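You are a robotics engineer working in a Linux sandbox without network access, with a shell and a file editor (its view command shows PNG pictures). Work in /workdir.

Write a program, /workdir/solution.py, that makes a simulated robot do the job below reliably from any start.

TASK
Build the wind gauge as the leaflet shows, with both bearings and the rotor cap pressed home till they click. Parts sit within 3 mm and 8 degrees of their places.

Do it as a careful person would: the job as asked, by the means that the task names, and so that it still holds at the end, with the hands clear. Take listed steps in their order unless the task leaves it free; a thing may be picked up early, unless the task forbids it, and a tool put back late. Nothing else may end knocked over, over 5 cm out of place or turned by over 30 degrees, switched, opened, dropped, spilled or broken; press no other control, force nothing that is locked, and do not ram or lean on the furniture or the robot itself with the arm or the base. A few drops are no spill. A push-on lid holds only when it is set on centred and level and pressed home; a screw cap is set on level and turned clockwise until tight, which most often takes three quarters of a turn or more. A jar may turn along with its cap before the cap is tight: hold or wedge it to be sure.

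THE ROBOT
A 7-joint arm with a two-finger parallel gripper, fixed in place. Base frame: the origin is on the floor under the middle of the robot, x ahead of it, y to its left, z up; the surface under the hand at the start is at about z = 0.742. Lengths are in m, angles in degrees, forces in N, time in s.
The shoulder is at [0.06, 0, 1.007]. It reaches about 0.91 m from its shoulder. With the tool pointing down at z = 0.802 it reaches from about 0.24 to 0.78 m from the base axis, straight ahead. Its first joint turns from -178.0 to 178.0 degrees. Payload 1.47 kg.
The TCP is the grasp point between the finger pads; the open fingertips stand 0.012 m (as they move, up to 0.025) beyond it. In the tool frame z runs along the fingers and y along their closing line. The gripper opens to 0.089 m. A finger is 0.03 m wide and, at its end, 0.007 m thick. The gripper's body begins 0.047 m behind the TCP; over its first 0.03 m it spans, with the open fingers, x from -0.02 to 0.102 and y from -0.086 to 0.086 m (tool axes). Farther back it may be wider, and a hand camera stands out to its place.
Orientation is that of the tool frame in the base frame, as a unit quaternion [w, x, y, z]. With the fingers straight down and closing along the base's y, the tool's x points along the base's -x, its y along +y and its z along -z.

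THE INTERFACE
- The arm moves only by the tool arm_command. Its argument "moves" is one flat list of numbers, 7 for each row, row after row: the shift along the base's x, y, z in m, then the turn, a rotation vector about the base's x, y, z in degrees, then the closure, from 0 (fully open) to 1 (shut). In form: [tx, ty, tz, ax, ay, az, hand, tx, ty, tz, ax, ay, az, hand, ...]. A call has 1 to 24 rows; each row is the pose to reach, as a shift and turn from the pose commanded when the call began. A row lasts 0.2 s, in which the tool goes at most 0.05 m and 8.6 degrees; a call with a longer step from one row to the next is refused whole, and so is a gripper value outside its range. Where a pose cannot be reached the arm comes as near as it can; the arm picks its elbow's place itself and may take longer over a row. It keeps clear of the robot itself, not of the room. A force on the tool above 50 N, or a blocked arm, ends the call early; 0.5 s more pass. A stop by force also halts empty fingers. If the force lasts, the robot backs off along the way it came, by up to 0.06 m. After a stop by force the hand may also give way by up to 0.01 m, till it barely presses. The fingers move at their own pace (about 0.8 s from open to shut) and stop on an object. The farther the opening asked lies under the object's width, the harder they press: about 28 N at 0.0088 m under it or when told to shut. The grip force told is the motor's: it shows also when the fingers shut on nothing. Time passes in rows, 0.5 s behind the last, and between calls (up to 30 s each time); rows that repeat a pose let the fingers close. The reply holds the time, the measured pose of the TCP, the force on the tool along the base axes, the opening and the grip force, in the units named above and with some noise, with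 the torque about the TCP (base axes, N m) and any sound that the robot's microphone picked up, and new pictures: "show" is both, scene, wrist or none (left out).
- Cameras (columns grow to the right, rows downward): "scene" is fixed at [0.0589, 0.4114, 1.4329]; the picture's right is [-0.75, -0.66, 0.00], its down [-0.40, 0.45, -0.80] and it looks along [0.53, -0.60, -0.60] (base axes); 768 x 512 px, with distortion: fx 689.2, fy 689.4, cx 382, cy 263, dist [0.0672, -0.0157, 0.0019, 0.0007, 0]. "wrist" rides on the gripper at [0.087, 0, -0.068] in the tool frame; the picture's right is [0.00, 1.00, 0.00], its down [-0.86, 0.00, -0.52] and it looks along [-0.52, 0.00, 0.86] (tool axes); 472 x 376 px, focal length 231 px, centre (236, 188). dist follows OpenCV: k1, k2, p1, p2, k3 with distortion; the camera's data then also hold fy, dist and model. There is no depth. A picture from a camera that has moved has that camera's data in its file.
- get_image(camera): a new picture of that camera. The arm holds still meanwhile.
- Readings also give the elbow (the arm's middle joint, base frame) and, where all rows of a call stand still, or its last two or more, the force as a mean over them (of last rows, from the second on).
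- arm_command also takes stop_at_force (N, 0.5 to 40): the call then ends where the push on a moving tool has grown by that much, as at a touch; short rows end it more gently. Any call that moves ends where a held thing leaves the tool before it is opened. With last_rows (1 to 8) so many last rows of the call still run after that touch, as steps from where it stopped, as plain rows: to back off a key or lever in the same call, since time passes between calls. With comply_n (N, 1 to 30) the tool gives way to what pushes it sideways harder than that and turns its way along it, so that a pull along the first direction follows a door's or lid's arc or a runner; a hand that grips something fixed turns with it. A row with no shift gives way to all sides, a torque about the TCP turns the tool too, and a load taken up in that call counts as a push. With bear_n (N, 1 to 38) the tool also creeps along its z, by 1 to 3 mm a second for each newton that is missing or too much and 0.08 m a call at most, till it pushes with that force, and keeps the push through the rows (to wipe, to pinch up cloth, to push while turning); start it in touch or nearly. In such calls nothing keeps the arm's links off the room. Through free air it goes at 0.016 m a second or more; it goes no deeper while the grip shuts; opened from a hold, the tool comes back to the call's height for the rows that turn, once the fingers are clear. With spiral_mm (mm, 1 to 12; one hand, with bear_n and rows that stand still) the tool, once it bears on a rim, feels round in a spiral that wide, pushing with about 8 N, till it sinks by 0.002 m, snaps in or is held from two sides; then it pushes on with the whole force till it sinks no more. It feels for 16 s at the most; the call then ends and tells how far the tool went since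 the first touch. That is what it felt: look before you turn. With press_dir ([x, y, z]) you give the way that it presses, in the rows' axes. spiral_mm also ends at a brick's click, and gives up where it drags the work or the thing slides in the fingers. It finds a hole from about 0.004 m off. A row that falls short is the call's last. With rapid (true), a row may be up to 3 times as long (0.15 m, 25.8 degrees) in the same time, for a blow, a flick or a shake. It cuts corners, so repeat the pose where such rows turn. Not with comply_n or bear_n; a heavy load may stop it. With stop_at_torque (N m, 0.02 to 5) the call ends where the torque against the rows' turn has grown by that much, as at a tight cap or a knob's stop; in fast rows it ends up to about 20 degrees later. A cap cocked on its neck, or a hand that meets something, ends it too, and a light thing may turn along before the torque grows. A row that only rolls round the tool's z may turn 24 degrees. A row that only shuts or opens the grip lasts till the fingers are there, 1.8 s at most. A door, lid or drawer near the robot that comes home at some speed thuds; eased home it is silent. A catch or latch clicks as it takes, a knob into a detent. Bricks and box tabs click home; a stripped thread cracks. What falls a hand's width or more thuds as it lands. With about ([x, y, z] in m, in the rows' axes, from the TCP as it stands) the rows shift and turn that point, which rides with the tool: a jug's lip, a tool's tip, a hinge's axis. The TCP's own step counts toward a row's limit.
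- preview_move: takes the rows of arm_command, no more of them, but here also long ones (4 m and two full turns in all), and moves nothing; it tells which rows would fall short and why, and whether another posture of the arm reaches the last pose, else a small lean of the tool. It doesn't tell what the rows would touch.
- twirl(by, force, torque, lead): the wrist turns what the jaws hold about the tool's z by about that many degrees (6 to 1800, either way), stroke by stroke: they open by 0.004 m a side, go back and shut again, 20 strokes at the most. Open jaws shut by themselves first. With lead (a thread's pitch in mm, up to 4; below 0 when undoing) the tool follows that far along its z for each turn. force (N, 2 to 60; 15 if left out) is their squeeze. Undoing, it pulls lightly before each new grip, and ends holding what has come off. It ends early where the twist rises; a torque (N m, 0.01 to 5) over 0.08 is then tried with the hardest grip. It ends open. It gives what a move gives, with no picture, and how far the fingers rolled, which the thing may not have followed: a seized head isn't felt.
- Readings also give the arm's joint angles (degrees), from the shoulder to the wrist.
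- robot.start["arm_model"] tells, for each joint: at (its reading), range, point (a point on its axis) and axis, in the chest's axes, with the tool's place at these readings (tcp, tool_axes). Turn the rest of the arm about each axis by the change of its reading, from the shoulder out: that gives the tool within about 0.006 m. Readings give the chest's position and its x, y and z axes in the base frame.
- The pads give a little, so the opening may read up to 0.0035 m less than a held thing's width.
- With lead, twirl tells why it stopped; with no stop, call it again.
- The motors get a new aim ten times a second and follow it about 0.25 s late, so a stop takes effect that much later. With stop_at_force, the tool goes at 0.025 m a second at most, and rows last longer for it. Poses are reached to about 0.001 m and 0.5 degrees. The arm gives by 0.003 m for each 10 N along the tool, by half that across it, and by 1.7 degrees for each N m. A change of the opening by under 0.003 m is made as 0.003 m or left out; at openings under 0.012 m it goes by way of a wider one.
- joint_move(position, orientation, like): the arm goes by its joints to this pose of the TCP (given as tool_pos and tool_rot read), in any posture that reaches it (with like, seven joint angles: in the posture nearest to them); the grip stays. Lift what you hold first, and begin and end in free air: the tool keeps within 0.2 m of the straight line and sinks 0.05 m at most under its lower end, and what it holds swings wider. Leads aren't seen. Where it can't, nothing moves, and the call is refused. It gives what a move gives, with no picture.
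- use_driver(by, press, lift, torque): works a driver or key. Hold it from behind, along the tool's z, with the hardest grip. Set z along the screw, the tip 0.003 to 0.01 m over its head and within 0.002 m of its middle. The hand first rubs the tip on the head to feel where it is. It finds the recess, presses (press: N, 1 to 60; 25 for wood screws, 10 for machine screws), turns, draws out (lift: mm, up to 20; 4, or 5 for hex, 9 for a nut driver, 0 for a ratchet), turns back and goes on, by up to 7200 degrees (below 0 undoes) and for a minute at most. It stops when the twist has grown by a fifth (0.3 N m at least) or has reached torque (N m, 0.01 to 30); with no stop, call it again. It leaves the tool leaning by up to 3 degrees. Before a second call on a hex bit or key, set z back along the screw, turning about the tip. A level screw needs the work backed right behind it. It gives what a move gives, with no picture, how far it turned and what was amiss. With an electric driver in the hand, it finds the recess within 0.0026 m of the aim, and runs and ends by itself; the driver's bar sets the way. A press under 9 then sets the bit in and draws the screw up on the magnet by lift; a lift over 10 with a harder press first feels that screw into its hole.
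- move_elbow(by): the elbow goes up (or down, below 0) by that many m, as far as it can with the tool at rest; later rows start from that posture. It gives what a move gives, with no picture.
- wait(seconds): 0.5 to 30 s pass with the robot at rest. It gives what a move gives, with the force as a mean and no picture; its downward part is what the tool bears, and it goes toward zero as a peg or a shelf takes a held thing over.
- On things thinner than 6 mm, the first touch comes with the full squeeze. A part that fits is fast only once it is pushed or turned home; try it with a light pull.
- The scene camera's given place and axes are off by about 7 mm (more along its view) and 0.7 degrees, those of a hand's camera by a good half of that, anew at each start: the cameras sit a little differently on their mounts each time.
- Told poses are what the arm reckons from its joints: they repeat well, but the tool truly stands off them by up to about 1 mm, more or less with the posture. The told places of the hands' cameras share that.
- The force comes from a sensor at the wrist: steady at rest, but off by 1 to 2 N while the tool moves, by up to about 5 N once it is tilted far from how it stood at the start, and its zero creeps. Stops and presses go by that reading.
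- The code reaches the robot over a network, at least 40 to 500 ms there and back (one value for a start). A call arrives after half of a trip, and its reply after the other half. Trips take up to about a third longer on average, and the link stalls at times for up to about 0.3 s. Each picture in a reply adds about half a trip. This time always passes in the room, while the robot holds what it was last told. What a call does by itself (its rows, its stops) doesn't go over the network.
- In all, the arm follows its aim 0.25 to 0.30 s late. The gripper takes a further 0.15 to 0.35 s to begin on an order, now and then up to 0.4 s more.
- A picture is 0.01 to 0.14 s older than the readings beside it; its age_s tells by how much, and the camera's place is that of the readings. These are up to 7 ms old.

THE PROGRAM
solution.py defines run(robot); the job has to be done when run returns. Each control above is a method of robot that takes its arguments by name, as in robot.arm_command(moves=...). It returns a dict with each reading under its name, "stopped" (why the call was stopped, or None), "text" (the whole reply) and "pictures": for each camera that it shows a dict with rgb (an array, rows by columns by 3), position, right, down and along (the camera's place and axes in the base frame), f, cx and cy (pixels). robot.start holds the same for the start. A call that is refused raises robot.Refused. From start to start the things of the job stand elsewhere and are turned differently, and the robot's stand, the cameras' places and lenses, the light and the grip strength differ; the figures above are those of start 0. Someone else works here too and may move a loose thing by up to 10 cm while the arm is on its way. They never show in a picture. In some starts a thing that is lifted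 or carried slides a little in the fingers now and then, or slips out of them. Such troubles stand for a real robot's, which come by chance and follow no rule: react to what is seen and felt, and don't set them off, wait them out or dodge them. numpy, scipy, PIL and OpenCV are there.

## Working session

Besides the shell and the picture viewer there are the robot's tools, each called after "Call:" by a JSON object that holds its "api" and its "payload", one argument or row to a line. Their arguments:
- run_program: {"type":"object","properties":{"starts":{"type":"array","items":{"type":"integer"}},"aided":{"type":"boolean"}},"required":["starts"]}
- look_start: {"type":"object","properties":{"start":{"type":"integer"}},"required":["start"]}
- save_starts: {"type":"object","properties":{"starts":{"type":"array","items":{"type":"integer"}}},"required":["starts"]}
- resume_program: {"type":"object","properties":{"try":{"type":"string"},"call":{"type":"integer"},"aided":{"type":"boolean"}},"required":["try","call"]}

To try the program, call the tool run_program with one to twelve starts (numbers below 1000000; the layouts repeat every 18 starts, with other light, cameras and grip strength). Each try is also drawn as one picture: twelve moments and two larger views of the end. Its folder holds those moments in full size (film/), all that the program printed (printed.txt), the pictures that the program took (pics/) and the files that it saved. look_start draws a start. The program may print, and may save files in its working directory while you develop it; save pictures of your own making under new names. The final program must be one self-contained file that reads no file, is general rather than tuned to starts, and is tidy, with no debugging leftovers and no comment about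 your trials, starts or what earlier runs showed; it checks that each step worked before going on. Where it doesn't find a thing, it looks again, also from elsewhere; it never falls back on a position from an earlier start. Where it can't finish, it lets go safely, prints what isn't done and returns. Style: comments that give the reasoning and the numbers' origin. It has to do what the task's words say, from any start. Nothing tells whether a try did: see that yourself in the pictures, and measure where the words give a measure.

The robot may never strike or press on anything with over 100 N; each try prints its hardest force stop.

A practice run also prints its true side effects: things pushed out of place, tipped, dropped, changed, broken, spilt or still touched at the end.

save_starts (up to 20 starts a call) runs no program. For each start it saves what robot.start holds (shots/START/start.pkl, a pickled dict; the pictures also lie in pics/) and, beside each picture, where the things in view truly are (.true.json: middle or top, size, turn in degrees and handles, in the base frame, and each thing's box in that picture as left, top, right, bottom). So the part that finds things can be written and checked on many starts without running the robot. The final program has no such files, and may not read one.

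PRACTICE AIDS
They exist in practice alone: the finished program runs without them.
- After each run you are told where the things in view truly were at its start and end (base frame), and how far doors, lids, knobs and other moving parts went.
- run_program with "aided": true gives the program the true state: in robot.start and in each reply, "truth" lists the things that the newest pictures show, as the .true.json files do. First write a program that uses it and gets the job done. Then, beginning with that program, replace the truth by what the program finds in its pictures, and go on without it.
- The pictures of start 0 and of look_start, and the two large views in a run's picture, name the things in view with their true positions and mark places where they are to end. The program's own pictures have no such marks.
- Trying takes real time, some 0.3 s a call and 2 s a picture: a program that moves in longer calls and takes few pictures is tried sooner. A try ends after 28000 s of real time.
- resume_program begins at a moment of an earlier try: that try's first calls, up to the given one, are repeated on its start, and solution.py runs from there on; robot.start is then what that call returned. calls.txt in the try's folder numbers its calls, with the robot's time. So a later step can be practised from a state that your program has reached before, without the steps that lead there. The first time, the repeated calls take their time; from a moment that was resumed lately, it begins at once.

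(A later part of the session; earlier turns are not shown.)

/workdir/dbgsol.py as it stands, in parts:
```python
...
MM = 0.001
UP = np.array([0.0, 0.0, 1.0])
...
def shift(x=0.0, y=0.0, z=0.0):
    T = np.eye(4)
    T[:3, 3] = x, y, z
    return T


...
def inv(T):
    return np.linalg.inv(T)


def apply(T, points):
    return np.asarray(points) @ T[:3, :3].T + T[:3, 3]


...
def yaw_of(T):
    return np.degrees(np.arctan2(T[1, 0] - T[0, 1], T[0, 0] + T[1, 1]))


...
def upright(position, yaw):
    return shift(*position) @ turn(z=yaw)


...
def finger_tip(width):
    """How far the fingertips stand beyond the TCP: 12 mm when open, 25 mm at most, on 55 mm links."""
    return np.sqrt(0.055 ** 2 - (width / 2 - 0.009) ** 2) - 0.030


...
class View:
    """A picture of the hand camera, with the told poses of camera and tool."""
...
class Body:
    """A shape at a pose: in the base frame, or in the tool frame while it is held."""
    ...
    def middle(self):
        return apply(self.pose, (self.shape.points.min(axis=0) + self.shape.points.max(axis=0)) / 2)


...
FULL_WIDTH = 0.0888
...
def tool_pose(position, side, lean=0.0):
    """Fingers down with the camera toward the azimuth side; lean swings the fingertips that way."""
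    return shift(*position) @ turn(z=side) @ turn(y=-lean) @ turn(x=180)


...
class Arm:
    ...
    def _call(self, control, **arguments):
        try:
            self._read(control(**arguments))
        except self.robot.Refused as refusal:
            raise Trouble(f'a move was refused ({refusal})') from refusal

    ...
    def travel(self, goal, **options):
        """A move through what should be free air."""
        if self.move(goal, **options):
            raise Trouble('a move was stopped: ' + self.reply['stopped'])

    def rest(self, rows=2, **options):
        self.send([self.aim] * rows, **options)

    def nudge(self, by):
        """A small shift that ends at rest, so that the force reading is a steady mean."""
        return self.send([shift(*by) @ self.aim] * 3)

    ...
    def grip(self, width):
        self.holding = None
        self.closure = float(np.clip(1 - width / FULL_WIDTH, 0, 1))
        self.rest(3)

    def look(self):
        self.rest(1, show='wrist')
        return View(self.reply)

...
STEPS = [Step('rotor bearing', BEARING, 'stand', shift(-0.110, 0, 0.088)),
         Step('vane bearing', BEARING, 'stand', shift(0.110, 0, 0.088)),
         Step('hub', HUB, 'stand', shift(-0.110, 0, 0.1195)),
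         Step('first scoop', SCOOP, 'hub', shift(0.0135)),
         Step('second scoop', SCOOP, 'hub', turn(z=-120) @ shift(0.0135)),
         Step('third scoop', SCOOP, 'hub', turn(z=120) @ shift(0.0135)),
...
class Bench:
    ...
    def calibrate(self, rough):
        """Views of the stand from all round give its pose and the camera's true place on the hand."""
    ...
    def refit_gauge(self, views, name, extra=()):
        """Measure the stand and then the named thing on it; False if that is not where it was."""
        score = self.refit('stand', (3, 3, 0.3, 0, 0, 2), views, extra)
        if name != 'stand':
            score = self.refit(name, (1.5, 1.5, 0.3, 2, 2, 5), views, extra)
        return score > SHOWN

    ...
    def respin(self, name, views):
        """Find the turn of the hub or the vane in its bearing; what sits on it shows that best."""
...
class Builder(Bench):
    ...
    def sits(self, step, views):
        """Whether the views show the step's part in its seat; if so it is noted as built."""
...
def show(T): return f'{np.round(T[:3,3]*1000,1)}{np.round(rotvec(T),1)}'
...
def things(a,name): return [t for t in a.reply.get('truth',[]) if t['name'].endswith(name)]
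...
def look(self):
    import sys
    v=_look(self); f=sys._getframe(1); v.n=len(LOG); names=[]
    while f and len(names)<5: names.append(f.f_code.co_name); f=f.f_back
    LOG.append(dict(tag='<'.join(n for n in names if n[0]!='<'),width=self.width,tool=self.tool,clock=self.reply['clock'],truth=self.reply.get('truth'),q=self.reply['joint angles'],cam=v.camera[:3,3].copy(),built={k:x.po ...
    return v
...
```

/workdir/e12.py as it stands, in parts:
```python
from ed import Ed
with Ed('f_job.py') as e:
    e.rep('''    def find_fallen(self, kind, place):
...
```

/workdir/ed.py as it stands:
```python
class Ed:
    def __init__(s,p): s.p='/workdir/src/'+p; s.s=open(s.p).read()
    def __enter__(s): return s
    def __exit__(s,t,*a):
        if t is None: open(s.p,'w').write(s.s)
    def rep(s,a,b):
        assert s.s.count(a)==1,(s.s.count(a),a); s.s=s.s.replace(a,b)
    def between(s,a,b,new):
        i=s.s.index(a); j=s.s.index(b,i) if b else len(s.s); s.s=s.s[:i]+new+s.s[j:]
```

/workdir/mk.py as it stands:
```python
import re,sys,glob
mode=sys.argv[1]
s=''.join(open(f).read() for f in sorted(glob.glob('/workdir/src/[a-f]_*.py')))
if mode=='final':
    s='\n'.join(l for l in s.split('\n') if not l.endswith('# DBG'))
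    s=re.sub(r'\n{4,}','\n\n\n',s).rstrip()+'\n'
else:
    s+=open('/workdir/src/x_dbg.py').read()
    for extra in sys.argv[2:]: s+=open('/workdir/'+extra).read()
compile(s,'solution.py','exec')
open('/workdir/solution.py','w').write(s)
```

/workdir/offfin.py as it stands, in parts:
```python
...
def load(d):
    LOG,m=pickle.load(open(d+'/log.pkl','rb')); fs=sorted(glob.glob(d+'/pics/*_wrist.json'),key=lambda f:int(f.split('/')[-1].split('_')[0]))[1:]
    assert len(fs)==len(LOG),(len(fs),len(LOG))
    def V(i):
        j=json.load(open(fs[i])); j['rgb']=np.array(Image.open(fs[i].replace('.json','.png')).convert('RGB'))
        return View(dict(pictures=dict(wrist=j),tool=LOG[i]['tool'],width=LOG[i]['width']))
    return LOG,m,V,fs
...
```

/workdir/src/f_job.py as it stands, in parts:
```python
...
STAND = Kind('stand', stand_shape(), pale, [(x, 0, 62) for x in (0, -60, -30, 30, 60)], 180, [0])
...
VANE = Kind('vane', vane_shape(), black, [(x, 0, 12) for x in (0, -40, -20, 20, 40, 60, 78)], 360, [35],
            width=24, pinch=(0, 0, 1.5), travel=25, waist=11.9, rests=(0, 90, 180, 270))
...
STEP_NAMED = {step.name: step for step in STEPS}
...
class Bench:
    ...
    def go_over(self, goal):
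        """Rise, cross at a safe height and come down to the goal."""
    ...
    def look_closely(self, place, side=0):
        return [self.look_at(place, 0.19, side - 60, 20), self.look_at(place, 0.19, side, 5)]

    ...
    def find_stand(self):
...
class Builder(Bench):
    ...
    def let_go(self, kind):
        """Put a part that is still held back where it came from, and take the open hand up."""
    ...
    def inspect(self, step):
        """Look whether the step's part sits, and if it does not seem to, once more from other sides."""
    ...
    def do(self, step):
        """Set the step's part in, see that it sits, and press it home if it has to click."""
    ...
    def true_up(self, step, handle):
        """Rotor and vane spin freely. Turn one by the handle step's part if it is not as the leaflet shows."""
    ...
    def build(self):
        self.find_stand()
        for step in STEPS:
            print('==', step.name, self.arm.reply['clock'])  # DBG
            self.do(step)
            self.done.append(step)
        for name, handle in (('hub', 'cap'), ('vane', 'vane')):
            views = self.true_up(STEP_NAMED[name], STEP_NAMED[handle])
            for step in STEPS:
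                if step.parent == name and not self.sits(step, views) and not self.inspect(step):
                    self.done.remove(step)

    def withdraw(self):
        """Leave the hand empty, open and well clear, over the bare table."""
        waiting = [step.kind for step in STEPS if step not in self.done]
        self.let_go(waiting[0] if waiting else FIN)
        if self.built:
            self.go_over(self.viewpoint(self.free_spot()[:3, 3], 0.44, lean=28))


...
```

```bash
cd /workdir && python3 mk.py debug && cp solution.py dbgsol.py && python3 mk.py final && cat > offend.py <<'EOF'
import json,sys,glob,numpy as np,io,contextlib
from PIL import Image
from dbgsol import *
lens=shift(0.087,0,-0.068); lens[:3,:3]=Rotation.from_matrix(np.array([[0,1,0],[-0.857,0,-0.515],[-0.515,0,0.857]]).T).as_matrix()
ST={396:(643,-187,785,-95),397:(649,-178,787,-98),398:(648,-85,795,-92),399:(656,-170,777,-92),400:(682,-3,785,-88),401:(709,-61,777,-87),402:(666,-8,787,-89),403:(653,-196,782,-93),404:(692,28,793,-82),405:(636,-283,791,-99),406:(658,-46,786,-98),407:(649,-116,788,-94)}
def setup(D,st):
    ns=sorted(int(f.split('/')[-1].split('_')[0]) for f in glob.glob(D+'*_wrist.json'))
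    def V(n,w=0.0888):
        j=json.load(open(D+f'{n:03d}_wrist.json')); j['rgb']=np.array(Image.open(D+f'{n:03d}_wrist.png').convert('RGB'))
        r=dict(pictures=dict(wrist=j),tool=np.eye(4),width=w); v=View(r); v.tool=v.camera@inv(lens); return v
    class A: reply={}
    b=Builder.__new__(Builder); b.arm=A(); b.mount=np.eye(4); b.built={}; b.table=st[2]/1000-0.046
    it=iter(ns[4:11]); b.look_at=lambda *a,**k: V(next(it))
    assert b.calibrate(upright([st[0]/1000,st[1]/1000,b.table],st[3]))
    return b,ns,V
if __name__=='__main__':
  for s in map(int,sys.argv[1:]):
    with contextlib.redirect_stdout(io.StringIO()):
        b,ns,V=setup(f'runs/060_start{s}/pics/',ST[s])
        for st in (STEPS[1],STEPS[7],STEPS[8]): b.built[st.name]=Body(st.kind.shape,b.built[st.parent].pose@st.seat)
        views=[V(n) for n in ns[-2:]]
        b.refit_gauge(views,'stand'); b.respin('vane',views); b.refit_gauge(views,'vane')
    print(s,'vane',show(inv(b.built['stand'].pose@STEPS[7].seat)@b.built['vane'].pose),end=' ')
    b.sits(STEPS[8],views)
EOF
(python3 offend.py 402 396 397 398 399 400 > o1.txt 2>&1 & python3 offend.py 401 403 404 405 406 407 > o2.txt 2>&1; wait); cat o1.txt o2.txt
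python3 - <<'EOF'
from PIL import Image
import glob
ims=[]
for s in (402,400):
    fs=sorted(glob.glob(f'/workdir/runs/060_start{s}/pics/*_wrist.png'))[-2:]
    ims+= [Image.open(f).convert('RGB').crop((136,110,336,290)).resize((600,540),Image.LANCZOS) for f in fs]
m=Image.new('RGB',(1200,1080))
for i,im in enumerate(ims): m.paste(im,((i%2)*600,(i//2)*540))
m.save('/workdir/m402.png')
EOF
```

```text
402 vane [-0.1 -0.  -0.7][0.2 0.6 0.1]    best [0.5 0.4 0.2] [ 0.1  0.5 -0.1] 0.86  result [-0.4  0.4  0.2][-0.5  0.1 -0.1] 0.86
396 vane [ 0.7 -0.6 -0.3][-0.4  2.5  0. ]    best [-0.   0.5 -0.2] [-0.2 -0.7 -0.4] 0.84  result [-0.5  0.2 -0.3][ 0.7 -0.1 -0.3] 0.85
397 vane [ 0.9 -0.6 -0.3][-0.8  2.2 -0.2]    best [-0.1  0.3 -0.1] [-0.  -0.9 -0.1] 0.85  result [-0.4  0.4  0.1][1.3 0.2 0.3] 0.86
398 vane [ 0.3 -0.2 -0.4][ 0.7  2.6 -0.1]    best [0.1 0.3 0.4] [-0.6 -0.5  0.3] 0.84  result [-0.1  0.3  0.3][ 0.4 -0.5  0.3] 0.84
399 vane [ 0.8 -0.3 -0.3][-0.9  2.4 -0.4]    best [-0.5  0.6 -0.2] [-0.1 -0.8 -0.8] 0.84  result [-0.6  0.2 -0.2][ 1.3 -0.  -0.4] 0.87
400 vane [0.7 0.  0.2][ 0.1  2.7 -0.8]    best [0.2 0.4 0.3] [-0.5  0.   0. ] 0.86  result [-0.3  0.2  0.2][-0.  -0.5  0. ] 0.86
401 vane [ 0.7 -0.4 -0.3][-0.4  2.3 -0.6]    best [-0.1  0.2 -0.1] [ 0.1 -1.1  0.7] 0.89  result [-0.2  0.1 -0.2][1.  0.  0.7] 0.89
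403 vane [ 0.8 -1.1 -0.5][-0.3  2.  -0.1]    best [-0.4  0.4 -0.2] [-0.3 -0.1 -0.7] 0.84  result [-0.4 -0.3 -0.3][ 0.1 -0.2 -0.7] 0.84
404 vane [ 0.9 -0.4 -0. ][-0.2  2.8 -0.6]    best [-0.1  0.5 -0. ] [-0.3 -0.5 -0. ] 0.82  result [-0.3  0.2 -0.1][ 0.4 -0.4 -0. ] 0.83
405 vane [ 0.8 -0.4 -0.8][0.3 3.  0.1]    best [-0.2  0.4 -1. ] [-0.3  0.4 -0.1] 0.91  result [-0.2 -0.4 -1.3][-0.3 -0.4 -0.1] 0.92
406 vane [ 0.9 -0.4 -0.6][-1.   2.6 -0.3]    best [-0.1  0.3 -0.1] [ 0.  -1.5  0.4] 0.8  result [-0.4  0.4 -0.1][1.4 0.3 0.5] 0.79
407 vane [ 1.  -0.4 -0.3][-0.8  2.   0.6]    best [-0.2  0.4 -0.7] [ 0.4 -0.7 -1.3] 0.73  result [-0.8  0.2 -0.9][ 1.   0.6 -0.6] 0.73
```

View /workdir/m402.png

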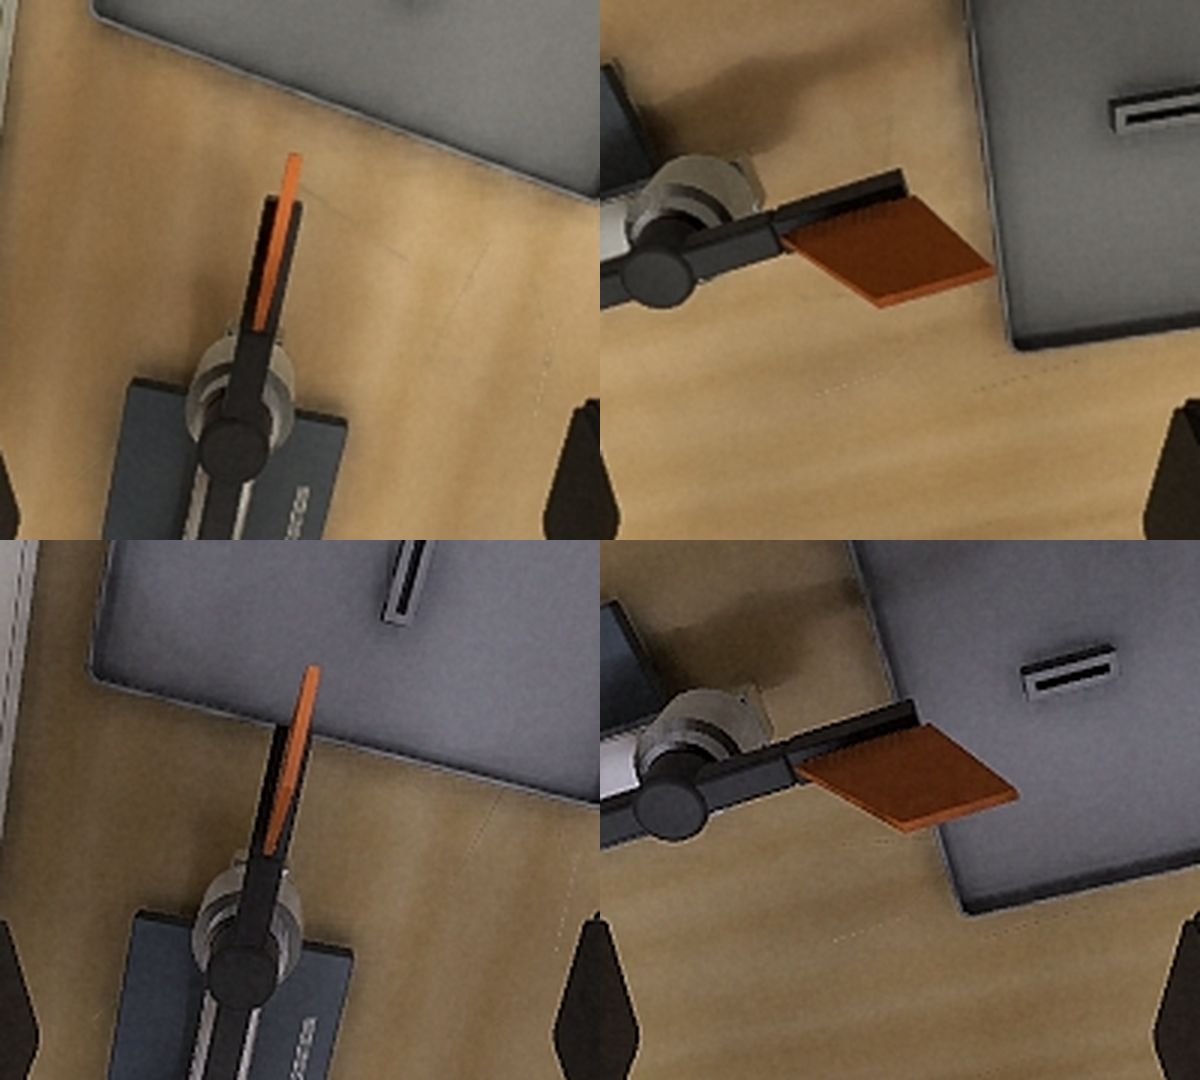

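```bash
cd /workdir; cat src/x_dbg.py; cat spin1.py | head -50; tail -5 runs/060_start400/calls.txt
```

```text
import pickle
np.set_printoptions(suppress=True,linewidth=200,legacy='1.25')
def show(T): return f'{np.round(T[:3,3]*1000,1)}{np.round(rotvec(T),1)}'
MID=dict(bearing=[0,0,.007],hub=[0,0,-.0125],scoop=[.036,.0075,.005],cap=[0,0,.008],vane=[.0025,0,-.0036],fin=[.01,0,.023],arm=[0,0,.046])
def things(a,name): return [t for t in a.reply.get('truth',[]) if t['name'].endswith(name)]
def truth(a,name,pose):
    c=apply(pose,MID[name]); ts=things(a,name)
    if ts:
        t=min(ts,key=lambda t:np.linalg.norm(c-t['centre'])); print('  T tilt',t['tilt'],'err',((c-t['centre'])*1000).round(1),round(wrap(yaw_of(pose)-t['yaw'],dict(hub=120,cap=.01,bearing=.01).get(name,360)),1))
    else: print()
def inhand(b,kind,part,view,tag):
    LOG[-1].update(kind=kind.name,held=part.pose.copy(),what=tag)
    truth(b.arm,kind.name,b.arm.tool@part.pose)
def dump(b):
    h=b.arm.holding; b.arm.holding=None; b.arm.rest(5); b.arm.look(); b.arm.holding=h
    for t in b.arm.reply.get('truth',[]):
        if any(t['name'].endswith(n) for n in [*MID,'tray']): print('      D',t['name'],t['centre'],t.get('yaw'),t.get('tilt'))
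LOG=[]; B=[]
_look=Arm.look
def look(self):
    import sys
    v=_look(self); f=sys._getframe(1); v.n=len(LOG); names=[]
    while f and len(names)<5: names.append(f.f_code.co_name); f=f.f_back
    LOG.append(dict(tag='<'.join(n for n in names if n[0]!='<'),width=self.width,tool=self.tool,clock=self.reply['clock'],truth=self.reply.get('truth'),q=self.reply['joint angles'],cam=v.camera[:3,3].copy(),built={k:x.pose.copy() for k,x in B[0].built.items()}))
    return v
Arm.look=look
_read=Arm._read
def read(self,r):
    _read(self,r)
    if r.get('heard') and r['heard']!='snap' or r['stopped'] or 'out of reach' in r['text']:
        print('  !!',r['clock'],r['tool_pos'],r['width'],r.get('heard'),r['stopped'],[l for l in r['text'].split('\n') if 'out of reach' in l])
Arm._read=read
_init=Builder.__init__
def init(self,robot): B.append(self); _init(self,robot)
Builder.__init__=init
_run=run
def run(robot):
    try: _run(robot)
    except Exception:
        import traceback; print('CRASH',traceback.format_exc())
    print('DONE',B[0].arm.reply['clock'])
    pickle.dump((LOG,B[0].mount),open('log.pkl','wb'))
    print('.\n'*3+' '*3000+'.')

_tu=Builder.true_up
def tu(self,step,handle):
    arm=self.arm; arm.grip(0)
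    P=self.built[step.name].pose
    a,b=([.056,.04,0],[.056,.0,0]) if step.name=='hub' else ([.07,-.035,.008],[.07,.0,.008])
    t=[tool_pose(apply(P,p)+.025*UP,bearing_of(P[:3,3])) for p in (a,b)]
    self.go_over(shift(z=.08)@t[0]); arm.travel(t[0],step=.01); arm.travel(t[1],step=.003); arm.travel(t[0],step=.01); arm.travel(shift(z=.08)@t[0]); arm.grip(FULL_WIDTH); arm.rest(20)
    return _tu(self,step,handle)
Builder.true_up=tu
524 982.0 s arm_command
525 984.6 s arm_command
526 985.5 s arm_command
527 1000.1 s arm_command
528 1002.5 s arm_command
```

```bash
cd /workdir && cat > mkstate.py <<'EOF'
from offend import *
s=int(sys.argv[1]); b,ns,V=setup(f'runs/060_start{s}/pics/',ST[s])
open('state.py','w').write(f'\nMOUNT=np.array({b.mount.tolist()})\nSTANDP=np.array({b.built["stand"].pose.tolist()})\n')
EOF
python3 mkstate.py 400 && cat > lev1.py <<'EOF'

def build(self):
    arm=self.arm; self.mount=MOUNT; self.built['stand']=Body(STAND.shape,STANDP); self.table=STANDP[2,3]
    for st in STEPS: self.built[st.name]=Body(st.kind.shape,self.built[st.parent].pose@st.seat); self.done.append(st)
    V=STEP_NAMED['vane']
    def tr(): return [(t['name'][5:],t['centre'],t['tilt'],t['yaw']) for t in things(arm,'fin')+things(arm,'vane')]
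    def meas(tag,waits=0):
        arm.grip(FULL_WIDTH)
        views=self.look_closely(self.built['fin'].middle()); self.refit_gauge(views,'stand'); self.respin('vane',views)
        print('\n##',tag,arm.reply['clock'],show(inv(self.built['stand'].pose@V.seat)@self.built['vane'].pose),tr())
        for _ in range(waits):
            arm._call(arm.robot.wait,seconds=30); arm.look(); print('##   wait',tr())
    def touch(x,z,lim):
        top=apply(self.built['vane'].pose,[x,0,z]); arm.grip(0)
        t=tool_pose(top+(finger_tip(0)+0.003)*UP,yaw_of(self.built['vane'].pose)+90)
        self.go_over(shift(z=0.03)@t); arm.travel(t,step=0.01); arm.rest(3); free=arm.force; o=''
        for _ in range(14):
            arm.nudge(-MM*UP); o+=f' {(arm.tool-t)[2,3]*1000:.1f}:{(arm.force-free)[2]:.1f}'
            if (arm.force-free)[2]>lim: break
        print('## touch',o); arm.travel(t,step=0.003); arm.travel(shift(z=0.06)@t)
    meas('base')
    touch(-0.05,0.0185,1.0); meas('nose',3)
    touch(0.028,0.018,1.5); meas('tail',1)
    touch(-0.05,0.0185,1.0); meas('nose',1)
Builder.build=build
EOF
python3 mk.py debug state.py lev1.py
```

```text
mount [ 2.2 -0.6 -1.8][-0.2  0.1  0.1] stand [681.2  -2.6 738.7][  0.    0.  -88.3] [0.88 0.79 0.96 0.87 0.87 0.8  0.83]
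```

Call:
{"api": "resume_program", "payload": {
  "try": "060_start400",
  "call": 526,
  "aided": true
}}

```text
start 400: the program ran to its end; ended at 1285 s after 70 calls; force stops 0; side effects: none; picture: runs/061_start400/film.png
truly, at the start (base frame, m): wind gauge arm middle [0.682, -0.003, 0.785], turned -88.0 degrees; rotor hub middle [0.695, 0.368, 0.778], turned -88.0 degrees; wind scoop middle [0.73, 0.278, 0.764], turned -88.0 degrees; wind scoop middle [0.655, 0.276, 0.764], turned -88.0 degrees; wind scoop middle [0.58, 0.273, 0.764], turned -88.0 degrees; wind vane middle [0.725, -0.288, 0.771], turned -91.0 degrees; tail fin middle [0.651, -0.269, 0.779], turned -91.0 degrees; sealed bearing middle [0.581, -0.248, 0.75], turned -91.0 degrees; sealed bearing middle [0.58, -0.323, 0.75], turned -91.0 degrees; rotor cap middle [0.595, 0.365, 0.751], turned -88.0 degrees; vane parts tray middle [0.655, -0.29, 0.756], turned -91.0 degrees
truly, at the end (base frame, m): wind gauge arm middle [0.682, -0.003, 0.785], turned -88.0 degrees; rotor hub middle [0.678, 0.108, 0.845], turned -88.0 degrees; wind scoop middle [0.687, 0.058, 0.862], turned -88.0 degrees; wind scoop middle [0.63, 0.124, 0.862], turned 152.0 degrees; wind scoop middle [0.716, 0.14, 0.862], turned 32.0 degrees; wind vane middle [0.685, -0.115, 0.838], turned -88.0 degrees; tail fin middle [0.688, -0.185, 0.881], turned -88.0 degrees; sealed bearing middle [0.685, -0.113, 0.833], turned -76.0 degrees; rotor cap middle [0.678, 0.108, 0.877], turned -154.0 degrees
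                                                                                                                                                                                                                                                                                                                                                                                                                                                                                                                                                                                                                                                                                                                                                                                                                                                                                                                                                                                                                                                                                                                                                                                                                                                                                                                                                                                                                                                                                                                                                                                                                                                                                                                                                                                                                                                                                                                                                                                                                                                                                                                                                                                                                                                                                                                                                                                                                                                                                                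                                                                                                  .
```

```bash
cd /workdir && d=$(ls -d runs/* | tail -1) && echo $d && grep -A12 'CRASH' $d/printed.txt; grep '##\|!!\|Stopped' $d/printed.txt; python3 mk.py final
```

```text
runs/061_start400
## base 993.8 [-0.5 -0.  -0.1][-0.2  1.7 -0.6] [('fin', [0.687, -0.187, 0.88], 3, -89.0), ('vane', [0.685, -0.115, 0.838], 3, -89.0)]
## touch  -0.8:0.0 -1.3:0.0 -2.8:0.1 -3.5:0.2 -4.2:0.9 -5.5:1.3
## nose 1034.4 [-0.2 -0.  -0.1][ 0.   0.4 -0.2] [('fin', [0.687, -0.185, 0.882], 1, -89.0), ('vane', [0.685, -0.115, 0.838], 1, -88.0)]
##   wait [('fin', [0.687, -0.185, 0.882], 1, -89.0), ('vane', [0.685, -0.115, 0.838], 1, -88.0)]
##   wait [('fin', [0.687, -0.185, 0.882], 1, -89.0), ('vane', [0.685, -0.115, 0.838], 1, -88.0)]
##   wait [('fin', [0.687, -0.185, 0.882], 1, -89.0), ('vane', [0.685, -0.115, 0.838], 1, -88.0)]
## touch  -1.0:0.2 -2.2:0.1 -2.7:0.7 -2.7:1.9
## tail 1166.4 [-0.1 -0.  -0.2][ 0.   1.1 -0.2] [('fin', [0.687, -0.185, 0.881], 2, -89.0), ('vane', [0.685, -0.115, 0.838], 2, -88.0)]
##   wait [('fin', [0.687, -0.185, 0.881], 2, -89.0), ('vane', [0.685, -0.115, 0.838], 2, -88.0)]
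## touch  -0.9:0.1 -2.0:0.2 -2.8:0.3 -3.8:0.4 -4.3:1.1
## nose 1237.5 [ 0.   0.  -0.1][-0.1  0.6  0.2] [('fin', [0.688, -0.185, 0.881], 1, -88.0), ('vane', [0.685, -0.115, 0.838], 1, -88.0)]
##   wait [('fin', [0.688, -0.185, 0.881], 1, -88.0), ('vane', [0.685, -0.115, 0.838], 1, -88.0)]
```

```bash
cd /workdir && cat > e13.py <<'EOF'
from ed import Ed
with Ed('f_job.py') as e:
    e.rep('''    def build(self):
        self.find_stand()
''','''    def touch_nose(self):
        """Push the vane's nose down with the shut fingertips until its shaft bears on the other side of the bore."""
        arm, vane = self.arm, self.built['vane'].pose
        nose = apply(vane, [-0.050, 0, 0.0185])
        start = tool_pose(nose + (finger_tip(0) + 3 * MM) * UP, yaw_of(vane) + 90)
        arm.grip(0)
        self.go_over(shift(z=0.03) @ start)
        arm.travel(start, stop_at_force=6)
        arm.rest(3)
        free = arm.force
        for _ in range(10):  # the gap, and up to 5 mm of play
            if (arm.force - free)[2] < 1:
                arm.nudge(-MM * UP)
        print('  nose', (arm.force - free).round(1), round((arm.tool - start)[2, 3] / MM, 1))  # DBG
        arm.travel(start, step=0.003)
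        self.let_go(VANE)

    def level_vane(self):
        """Turn the vane into line and take out its sag; returns the last views of it.

        Pushing the fin in leaves the vane tail-down by all its bearing's play. That is 2.5 degrees, or 3.5 mm at the
        fin. Tipped the other way, it settles back to about 1 degree.
        """
        step = STEP_NAMED['vane']
        views = self.true_up(step, step)
        for allowed in (0.8, 1.5, 2):
            print('  sag', round(-np.degrees(self.built['vane'].pose[2, 0]), 1), [t['tilt'] for t in things(self.arm, 'vane')])  # DBG
            if -np.degrees(self.built['vane'].pose[2, 0]) > allowed:
                self.touch_nose()
                views = self.true_up(step, step)
        return views

    def check(self, parent, views):
        """Strike from what is done any part that no longer sits on the parent."""
        for step in STEPS:
            if step.parent == parent and not self.sits(step, views) and not self.inspect(step):
                self.done.remove(step)

    def build(self):
        self.find_stand()
''')
    e.between('''        for name, handle in (('hub', 'cap'), ('vane', 'vane')):''','''
    def withdraw(self):''','''        self.check('hub', self.true_up(STEP_NAMED['hub'], STEP_NAMED['cap']))
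        self.check('vane', self.level_vane())
''')
EOF
PYTHONPATH=. python3 e13.py && cat > lev2.py <<'EOF'

def build(self):
    arm=self.arm; self.mount=MOUNT; self.built['stand']=Body(STAND.shape,STANDP); self.table=STANDP[2,3]
    for st in STEPS: self.built[st.name]=Body(st.kind.shape,self.built[st.parent].pose@st.seat); self.done.append(st)
    self.inspect(STEPS[-1])
    self.check('hub', self.true_up(STEP_NAMED['hub'], STEP_NAMED['cap']))
    self.check('vane', self.level_vane())
Builder.build=build
EOF
python3 mk.py debug state.py lev2.py; tail -32 src/f_job.py; ls runs/060_start405/pics | grep wrist.png | head -75 | tr '\n' ' ' | sed 's/_wrist.png//g'
```

```text
    def check(self, parent, views):
        """Strike from what is done any part that no longer sits on the parent."""
        for step in STEPS:
            if step.parent == parent and not self.sits(step, views) and not self.inspect(step):
                self.done.remove(step)

    def build(self):
        self.find_stand()
        for step in STEPS:
            print('==', step.name, self.arm.reply['clock'])  # DBG
            self.do(step)
            self.done.append(step)
        self.check('hub', self.true_up(STEP_NAMED['hub'], STEP_NAMED['cap']))
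        self.check('vane', self.level_vane())

    def withdraw(self):
        """Leave the hand empty, open and well clear, over the bare table."""
        waiting = [step.kind for step in STEPS if step not in self.done]
        self.let_go(waiting[0] if waiting else FIN)
        if self.built:
            self.go_over(self.viewpoint(self.free_spot()[:3, 3], 0.44, lean=28))


def run(robot):
    builder = Builder(robot)
    for stage in (builder.build, builder.withdraw):
        try:
            stage()
        except (Trouble, Hopeless) as trouble:
            print(f'Stopped: {trouble}.')
    undone = [step.name for step in STEPS if step not in builder.done]
    print(f'Not done: {", ".join(undone)}.' if undone else 'All parts of the wind gauge are in place.')
000 005 007 010 013 016 021 027 032 039 045 050 053 058 062 074 076 097 099 1001 1003 120 122 126 128 149 151 162 164 184 186 202 204 215 217 233 236 258 261 263 265 269 274 278 282 289 300 304 309 313 320 333 337 341 345 353 364 368 372 376 383 397 402 406 410 417 451 455 459 463 467 469 474 477 484 
```

Call:
{"api": "resume_program", "payload": {
  "try": "060_start400",
  "call": 526,
  "aided": true
}}

```text
start 400: the program ran to its end; ended at 1083 s after 36 calls; force stops 0; side effects: none; picture: runs/062_start400/film.png
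truly, at the start (base frame, m): wind gauge arm middle [0.682, -0.003, 0.785], turned -88.0 degrees; rotor hub middle [0.695, 0.368, 0.778], turned -88.0 degrees; wind scoop middle [0.73, 0.278, 0.764], turned -88.0 degrees; wind scoop middle [0.655, 0.276, 0.764], turned -88.0 degrees; wind scoop middle [0.58, 0.273, 0.764], turned -88.0 degrees; wind vane middle [0.725, -0.288, 0.771], turned -91.0 degrees; tail fin middle [0.651, -0.269, 0.779], turned -91.0 degrees; sealed bearing middle [0.581, -0.248, 0.75], turned -91.0 degrees; sealed bearing middle [0.58, -0.323, 0.75], turned -91.0 degrees; rotor cap middle [0.595, 0.365, 0.751], turned -88.0 degrees; vane parts tray middle [0.655, -0.29, 0.756], turned -91.0 degrees
truly, at the end (base frame, m): wind gauge arm middle [0.682, -0.003, 0.785], turned -88.0 degrees; rotor hub middle [0.678, 0.108, 0.845], turned -88.0 degrees; wind scoop middle [0.687, 0.058, 0.862], turned -88.0 degrees; wind scoop middle [0.63, 0.124, 0.862], turned 152.0 degrees; wind scoop middle [0.716, 0.14, 0.862], turned 32.0 degrees; wind vane middle [0.685, -0.115, 0.838], turned -88.0 degrees; tail fin middle [0.687, -0.184, 0.882], turned -88.0 degrees; sealed bearing middle [0.685, -0.113, 0.833], turned -76.0 degrees; rotor cap middle [0.678, 0.108, 0.877], turned -154.0 degrees
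                                                                                                                                                                                                                                                                                                                                                                                                                                                                                                                                                                                                                                                                                                                                                                                                                                                                                                                                                                                                                                                                                                                                                                                                                                                                                                                                                                                                                                                                                                                                                                                                                                                                                                                                                                                                                                                                                                                                                                                                                                                                                                                                                                                                                                                                                                                                                                                                                                                                                                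                                                                                                  .
```

```bash
cd /workdir && d=$(ls -d runs/* | tail -1) && echo $d && cut -c1-220 $d/printed.txt | head -40; python3 mk.py final
```

```text
runs/062_start400
   stand 0.7 2 [0.4 0.3]   vane 0.74 2 [-0.1 -0.7]   best [0.1 0.6 0.4] [-0.3 -0.5  0.1] 0.87  result [-0.4  0.4  0.3][ 0.5 -0.3  0.1] 0.87  T tilt 3 err [-0.5  0.4 -0.5] 0.0
   stand 0.75 2 [-0.5 -0.4]   best [-0.5  0.3 -0.5] [0.3 0.5 0.1] 0.78  respin hub 0.1 0.79
  true up hub -0.1 [0.88, 0.77, 0.78, 0.75, 0.85]
   best [ 0.  -0.3  0.1] [ 0.9 -0.1  0.6] 0.81  result [ 0.4 -0.3  0.6][-0.   1.3  0.2] 0.82  T tilt 2 err [-0.7 -0.3  0.3] 0.0
   best [-1.1  0.5 -1.8] [-1.9 -2.1 -0.2] 0.87  result [ 1.   0.2 -0.1][ 0.6  2.9 -0.2] 0.89  T tilt 2 err [-1.   0.5 -0.4] -0.1
   best [ 0.3  0.5 -0.9] [-0.3  1.8 -0.1] 0.81  result [0.4 0.2 0.5][ 0.7  2.  -0. ] 0.82  T tilt 2 err [-0.1  0.3 -0. ] -0.2
   best [ 0.   0.2 -0.4] [-0.5 -1.  -0. ] 0.86  result [-0.1  0.2 -0.5][ 1.1 -0.6 -0. ] 0.87  T tilt 0 err [-0.5 -0.4 -0.2] 0.0
   stand 0.75 2 [0.6 0.4]   best [ 0.1 -0.2  0.3] [-0.2  0.1  0. ] 0.82  respin vane 0.0 0.82
  true up vane 0.8 [0.82, 0.85]
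  sag 2.7 [3]
  nose [-0.   0.4  1.4] -7.3
   stand 0.72 2 [-0.2  0. ]   best [0.1 1.8 0.9] [-2.2 -0.   0.5] 0.78  respin vane 0.5 0.8
  true up vane 0.2 [0.8, 0.82]
  sag 0.4 [0]
  sag 0.4 [0]
   best [0.  0.9 0. ] [-0.5 -0.4 -0.2] 0.8  result [-0.7  0.2 -0. ][ 0.4 -0.5  0. ] 0.81  T tilt 0 err [0.  0.1 0.3] -0.4
All parts of the wind gauge are in place.
DONE 1082.9
.
.
.
                                                                                                                                                                                                                            
```

```bash
cd /workdir && python3 - <<'EOF'
from PIL import Image, ImageDraw
ns=[62,74,76,99,122,126,151,236,258,263,269,289]
m=Image.new('RGB',(4*400,3*320))
for i,n in enumerate(ns):
    im=Image.open(f'runs/060_start405/pics/{n:03d}_wrist.png').convert('RGB')
    if n not in (126,263,269,289): im=im.crop((136,130,336,290))
    im=im.resize((400,320),Image.LANCZOS); ImageDraw.Draw(im).text((4,4),str(n),fill=(255,255,0))
    m.paste(im,((i%4)*400,(i//4)*320))
m.save('m405.png')
EOF
```

```text
(no output)
```

View /workdir/m405.png

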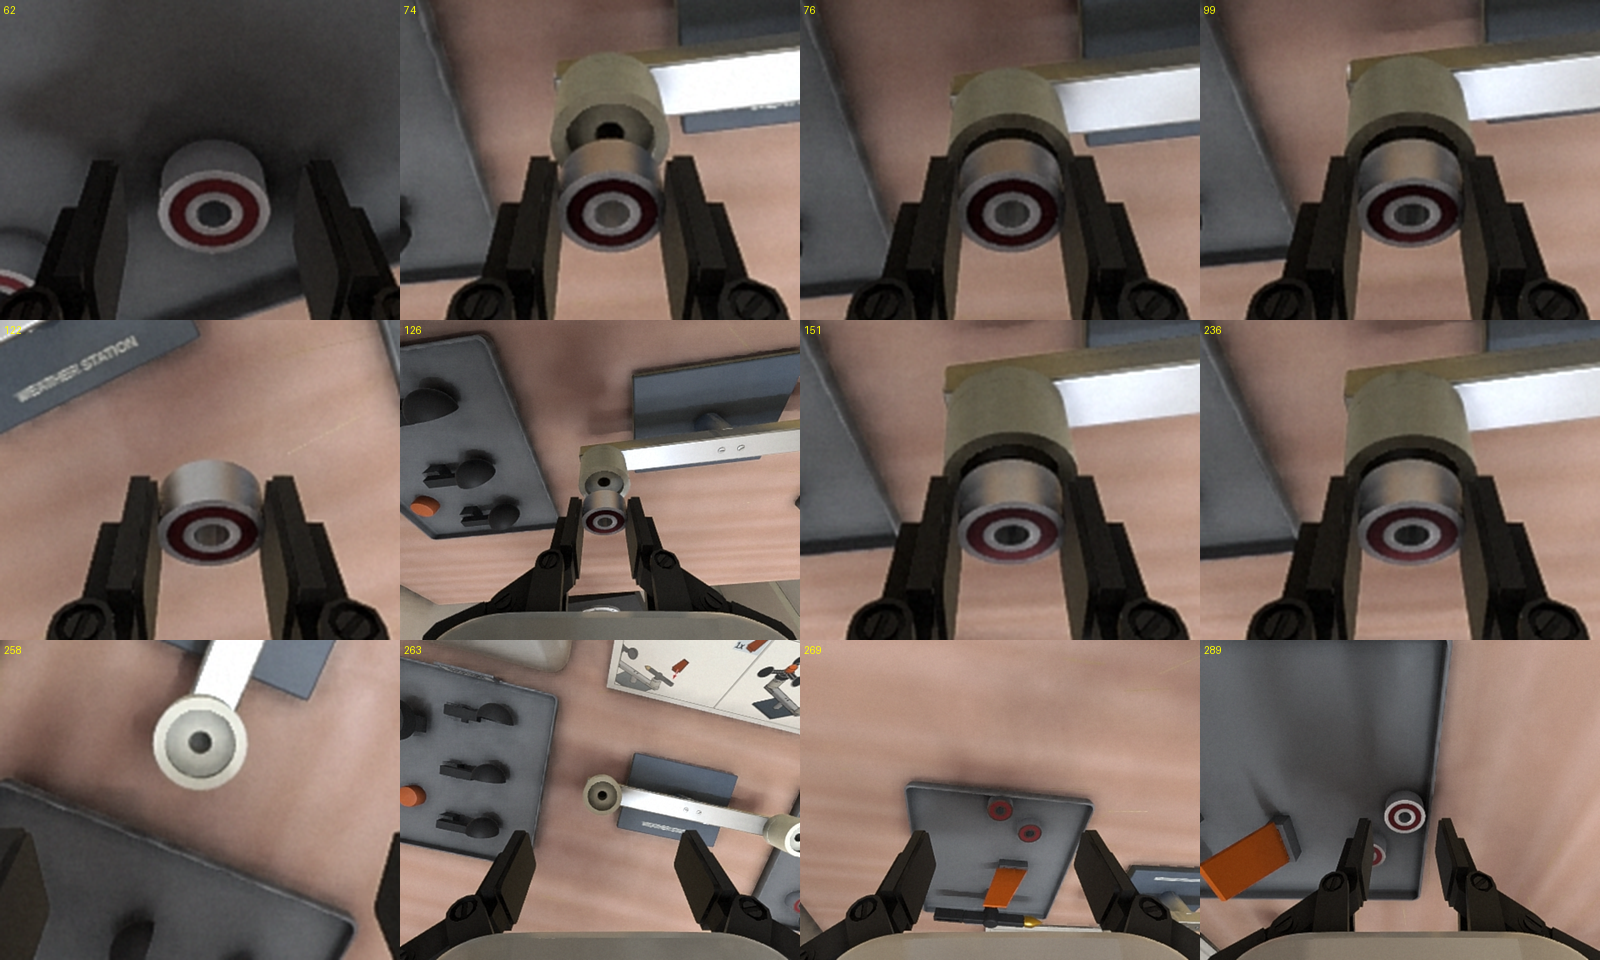

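```bash
cd /workdir && cat > one1.py <<'EOF'

_ins=Builder.insert; N=[0]
def ins(self,*a):
    r=_ins(self,*a); N[0]+=1
    if N[0]>=4 and not r: raise KeyError('enough')
    return r
Builder.insert=ins
def build(self):
    self.find_stand(); self.do(STEPS[0])
Builder.build=build
Builder.withdraw=lambda s:None
EOF
python3 mk.py debug one1.py
```

```text
(no output)
```

Call:
{"api": "run_program", "payload": {
  "starts": [405],
  "aided": true
}}

```text
start 405: the program ran to its end; ended at 158 s after 94 calls; force stops 0; side effects: none; picture: runs/063_start405/film.png
truly, at the start (base frame, m): wind gauge arm middle [0.636, -0.283, 0.791], turned -99.0 degrees; rotor hub middle [0.721, 0.078, 0.784], turned -99.0 degrees; wind scoop middle [0.738, -0.017, 0.77], turned -99.0 degrees; wind scoop middle [0.664, -0.005, 0.77], turned -99.0 degrees; wind scoop middle [0.59, 0.007, 0.77], turned -99.0 degrees; wind vane middle [0.618, -0.568, 0.777], turned -101.0 degrees; tail fin middle [0.548, -0.537, 0.785], turned -101.0 degrees; sealed bearing middle [0.484, -0.504, 0.756], turned -101.0 degrees; sealed bearing middle [0.469, -0.577, 0.756], turned -101.0 degrees; rotor cap middle [0.622, 0.094, 0.757], turned -99.0 degrees; rotor parts tray middle [0.66, 0.017, 0.762], turned -99.0 degrees
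truly, at the end (base frame, m): wind gauge arm middle [0.636, -0.283, 0.791], turned -99.0 degrees; rotor hub middle [0.721, 0.078, 0.784], turned -99.0 degrees; wind scoop middle [0.738, -0.017, 0.77], turned -99.0 degrees; wind scoop middle [0.664, -0.005, 0.77], turned -99.0 degrees; wind scoop middle [0.59, 0.007, 0.77], turned -99.0 degrees; wind vane middle [0.618, -0.568, 0.777], turned -101.0 degrees; tail fin middle [0.548, -0.537, 0.785], turned -101.0 degrees; sealed bearing middle [0.484, -0.504, 0.756], turned -101.0 degrees; sealed bearing middle [0.654, -0.175, 0.839], turned -78.0 degrees; rotor cap middle [0.622, 0.094, 0.757], turned -99.0 degrees; rotor parts tray middle [0.66, 0.017, 0.762], turned -99.0 degrees; wind gauge leaflet middle [0.845, -0.395, 0.878], turned -99.0 degrees; washing basket middle [0.926, 0.009, 0.79], turned -99.0 degrees; teal t-shirt middle [0.937, 0.017, 0.784], its own corners (two of the hem, then the upper outer ends) [[0.858, 0.035, 0.751], [0.936, 0.04, 0.75], [0.937, -0.083, 0.75], [0.889, 0.099, 0.752]], the middle of its top edge [1.019, -0.05, 0.751], 17% lying open; vane parts tray middle [0.549, -0.558, 0.762], turned -101.0 degrees
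                                                                                                                                                                                                                                                                                                                                                                                                                                                                                                                                                                                                                                                                                                                                                                                                                                                                                                                                                                                                                                                                                                                                                                                                                                                                                                                                                                                                                                                                                                                                                                                                                                                                                                                                                                                                                                                                                                                                                                                                                                                                                                                                                                                                                                                                                                                                                                                                                                                                                                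                                                                                                  .
```

```bash
cd /workdir && d=$(ls -d runs/* | tail -1) && echo $d && cut -c1-520 $d/printed.txt | head -40; python3 mk.py final; sed -n 45,85p runs/060_start405/calls.txt | tr '\n' ' ' | sed 's/ s arm_command/;/g'
```

```text
runs/063_start405
stand [0.22, 0.32, 0.32, 0.32, 0.31, 0.3, 0.94, 0.94, 0.94, 0.52, 0.48, 0.5, 0.85, 0.85, 0.85, 0.47, 0.47, 0.42]
mount [-1.1  3.4 -9.3][-0.1 -0.  -0. ] stand [ 637.2 -282.6  744.2][  0.    0.  -99.1] [0.87 0.79 0.96 0.68 0.65 0.67 0.69]
  T tilt 0 err [ 1.2  0.4 -0.8] -0.1
  places [0.92, 0.92, 0.18, 0.12]
  found [0.89, 0.86, 0.08, 0.07]  T tilt 0 err [ 1.1  0.6 -1.4] -0.0
  grasp -40 0 [0.632, 0.553] [0.131, 0.074]
  near 0.94  T tilt 0 err [ 0.7  0.2 -1.6] -0.0
  near 1.0  T tilt 0 err [ 0.4  0.1 -1. ] -0.0
  T tilt 0 err [ 0.5  1.2 -1.9] -0.0
   stand 0.65 1 [-0.2 -0.2]   best [ 0.   0.1 -0. ] [0.1 0.3 0. ] 0.99  T tilt 0 err [-0.3 -0.2 -2.3] 0.0
   stand 0.77 2 [-0.7  0.1]   best [ 0.  -0.   0.3] [ 0.  -0.1  0. ] 0.99  T tilt 0 err [ 0.2 -0.1 -1.8] -0.0
  in  . . . . . [ 0.5 -0.1  1.1]F[-0.6  0.2  2.7] [ 0.7 -0.1  1. ]F[-0.9  0.3  4.5]
   stand 0.75 2 [0.4 0.3]   best [-0.1  0.2  0.4] [ 0.3 -0.2  0. ] 0.96  result [-0.3 -0.1  0.5][ 0.2  0.4 -0. ] 0.97  T tilt 0 err [-0.1  0.5 -2.9] -0.0
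   stand 0.76 1 [-0.3 -0.1]  press [-2.  1. 21.] ['snap'] [-0.2  0.2 -0.9]
Not done: rotor bearing, vane bearing, hub, first scoop, second scoop, third scoop, cap, vane, fin.
DONE 157.9
.
.
.
                                                                                                                                                                                                                                                                                                                                                                                                                                                                                                                                        
45 92.9; 46 93.8; 47 96.2; 48 98.1; 49 99.0; 50 100.0; 51 100.9; 52 101.8; 53 102.7; 54 104.6; 55 106.7; 56 107.8; 57 110.9; 58 111.8; 59 112.8; 60 113.9; 61 114.9; 62 116.0; 63 116.9; 64 117.8; 65 118.7; 66 119.6; 67 120.5; 68 122.0; 69 123.3; 70 124.6; 71 125.9; 72 127.2; 73 128.5; 74 129.8; 75 131.1; 76 132.4; 77 133.7; 78 134.7; 79 135.6; 80 136.8; 81 137.7; 82 138.9; 83 139.8; 84 140.7; 85 141.6; 
```

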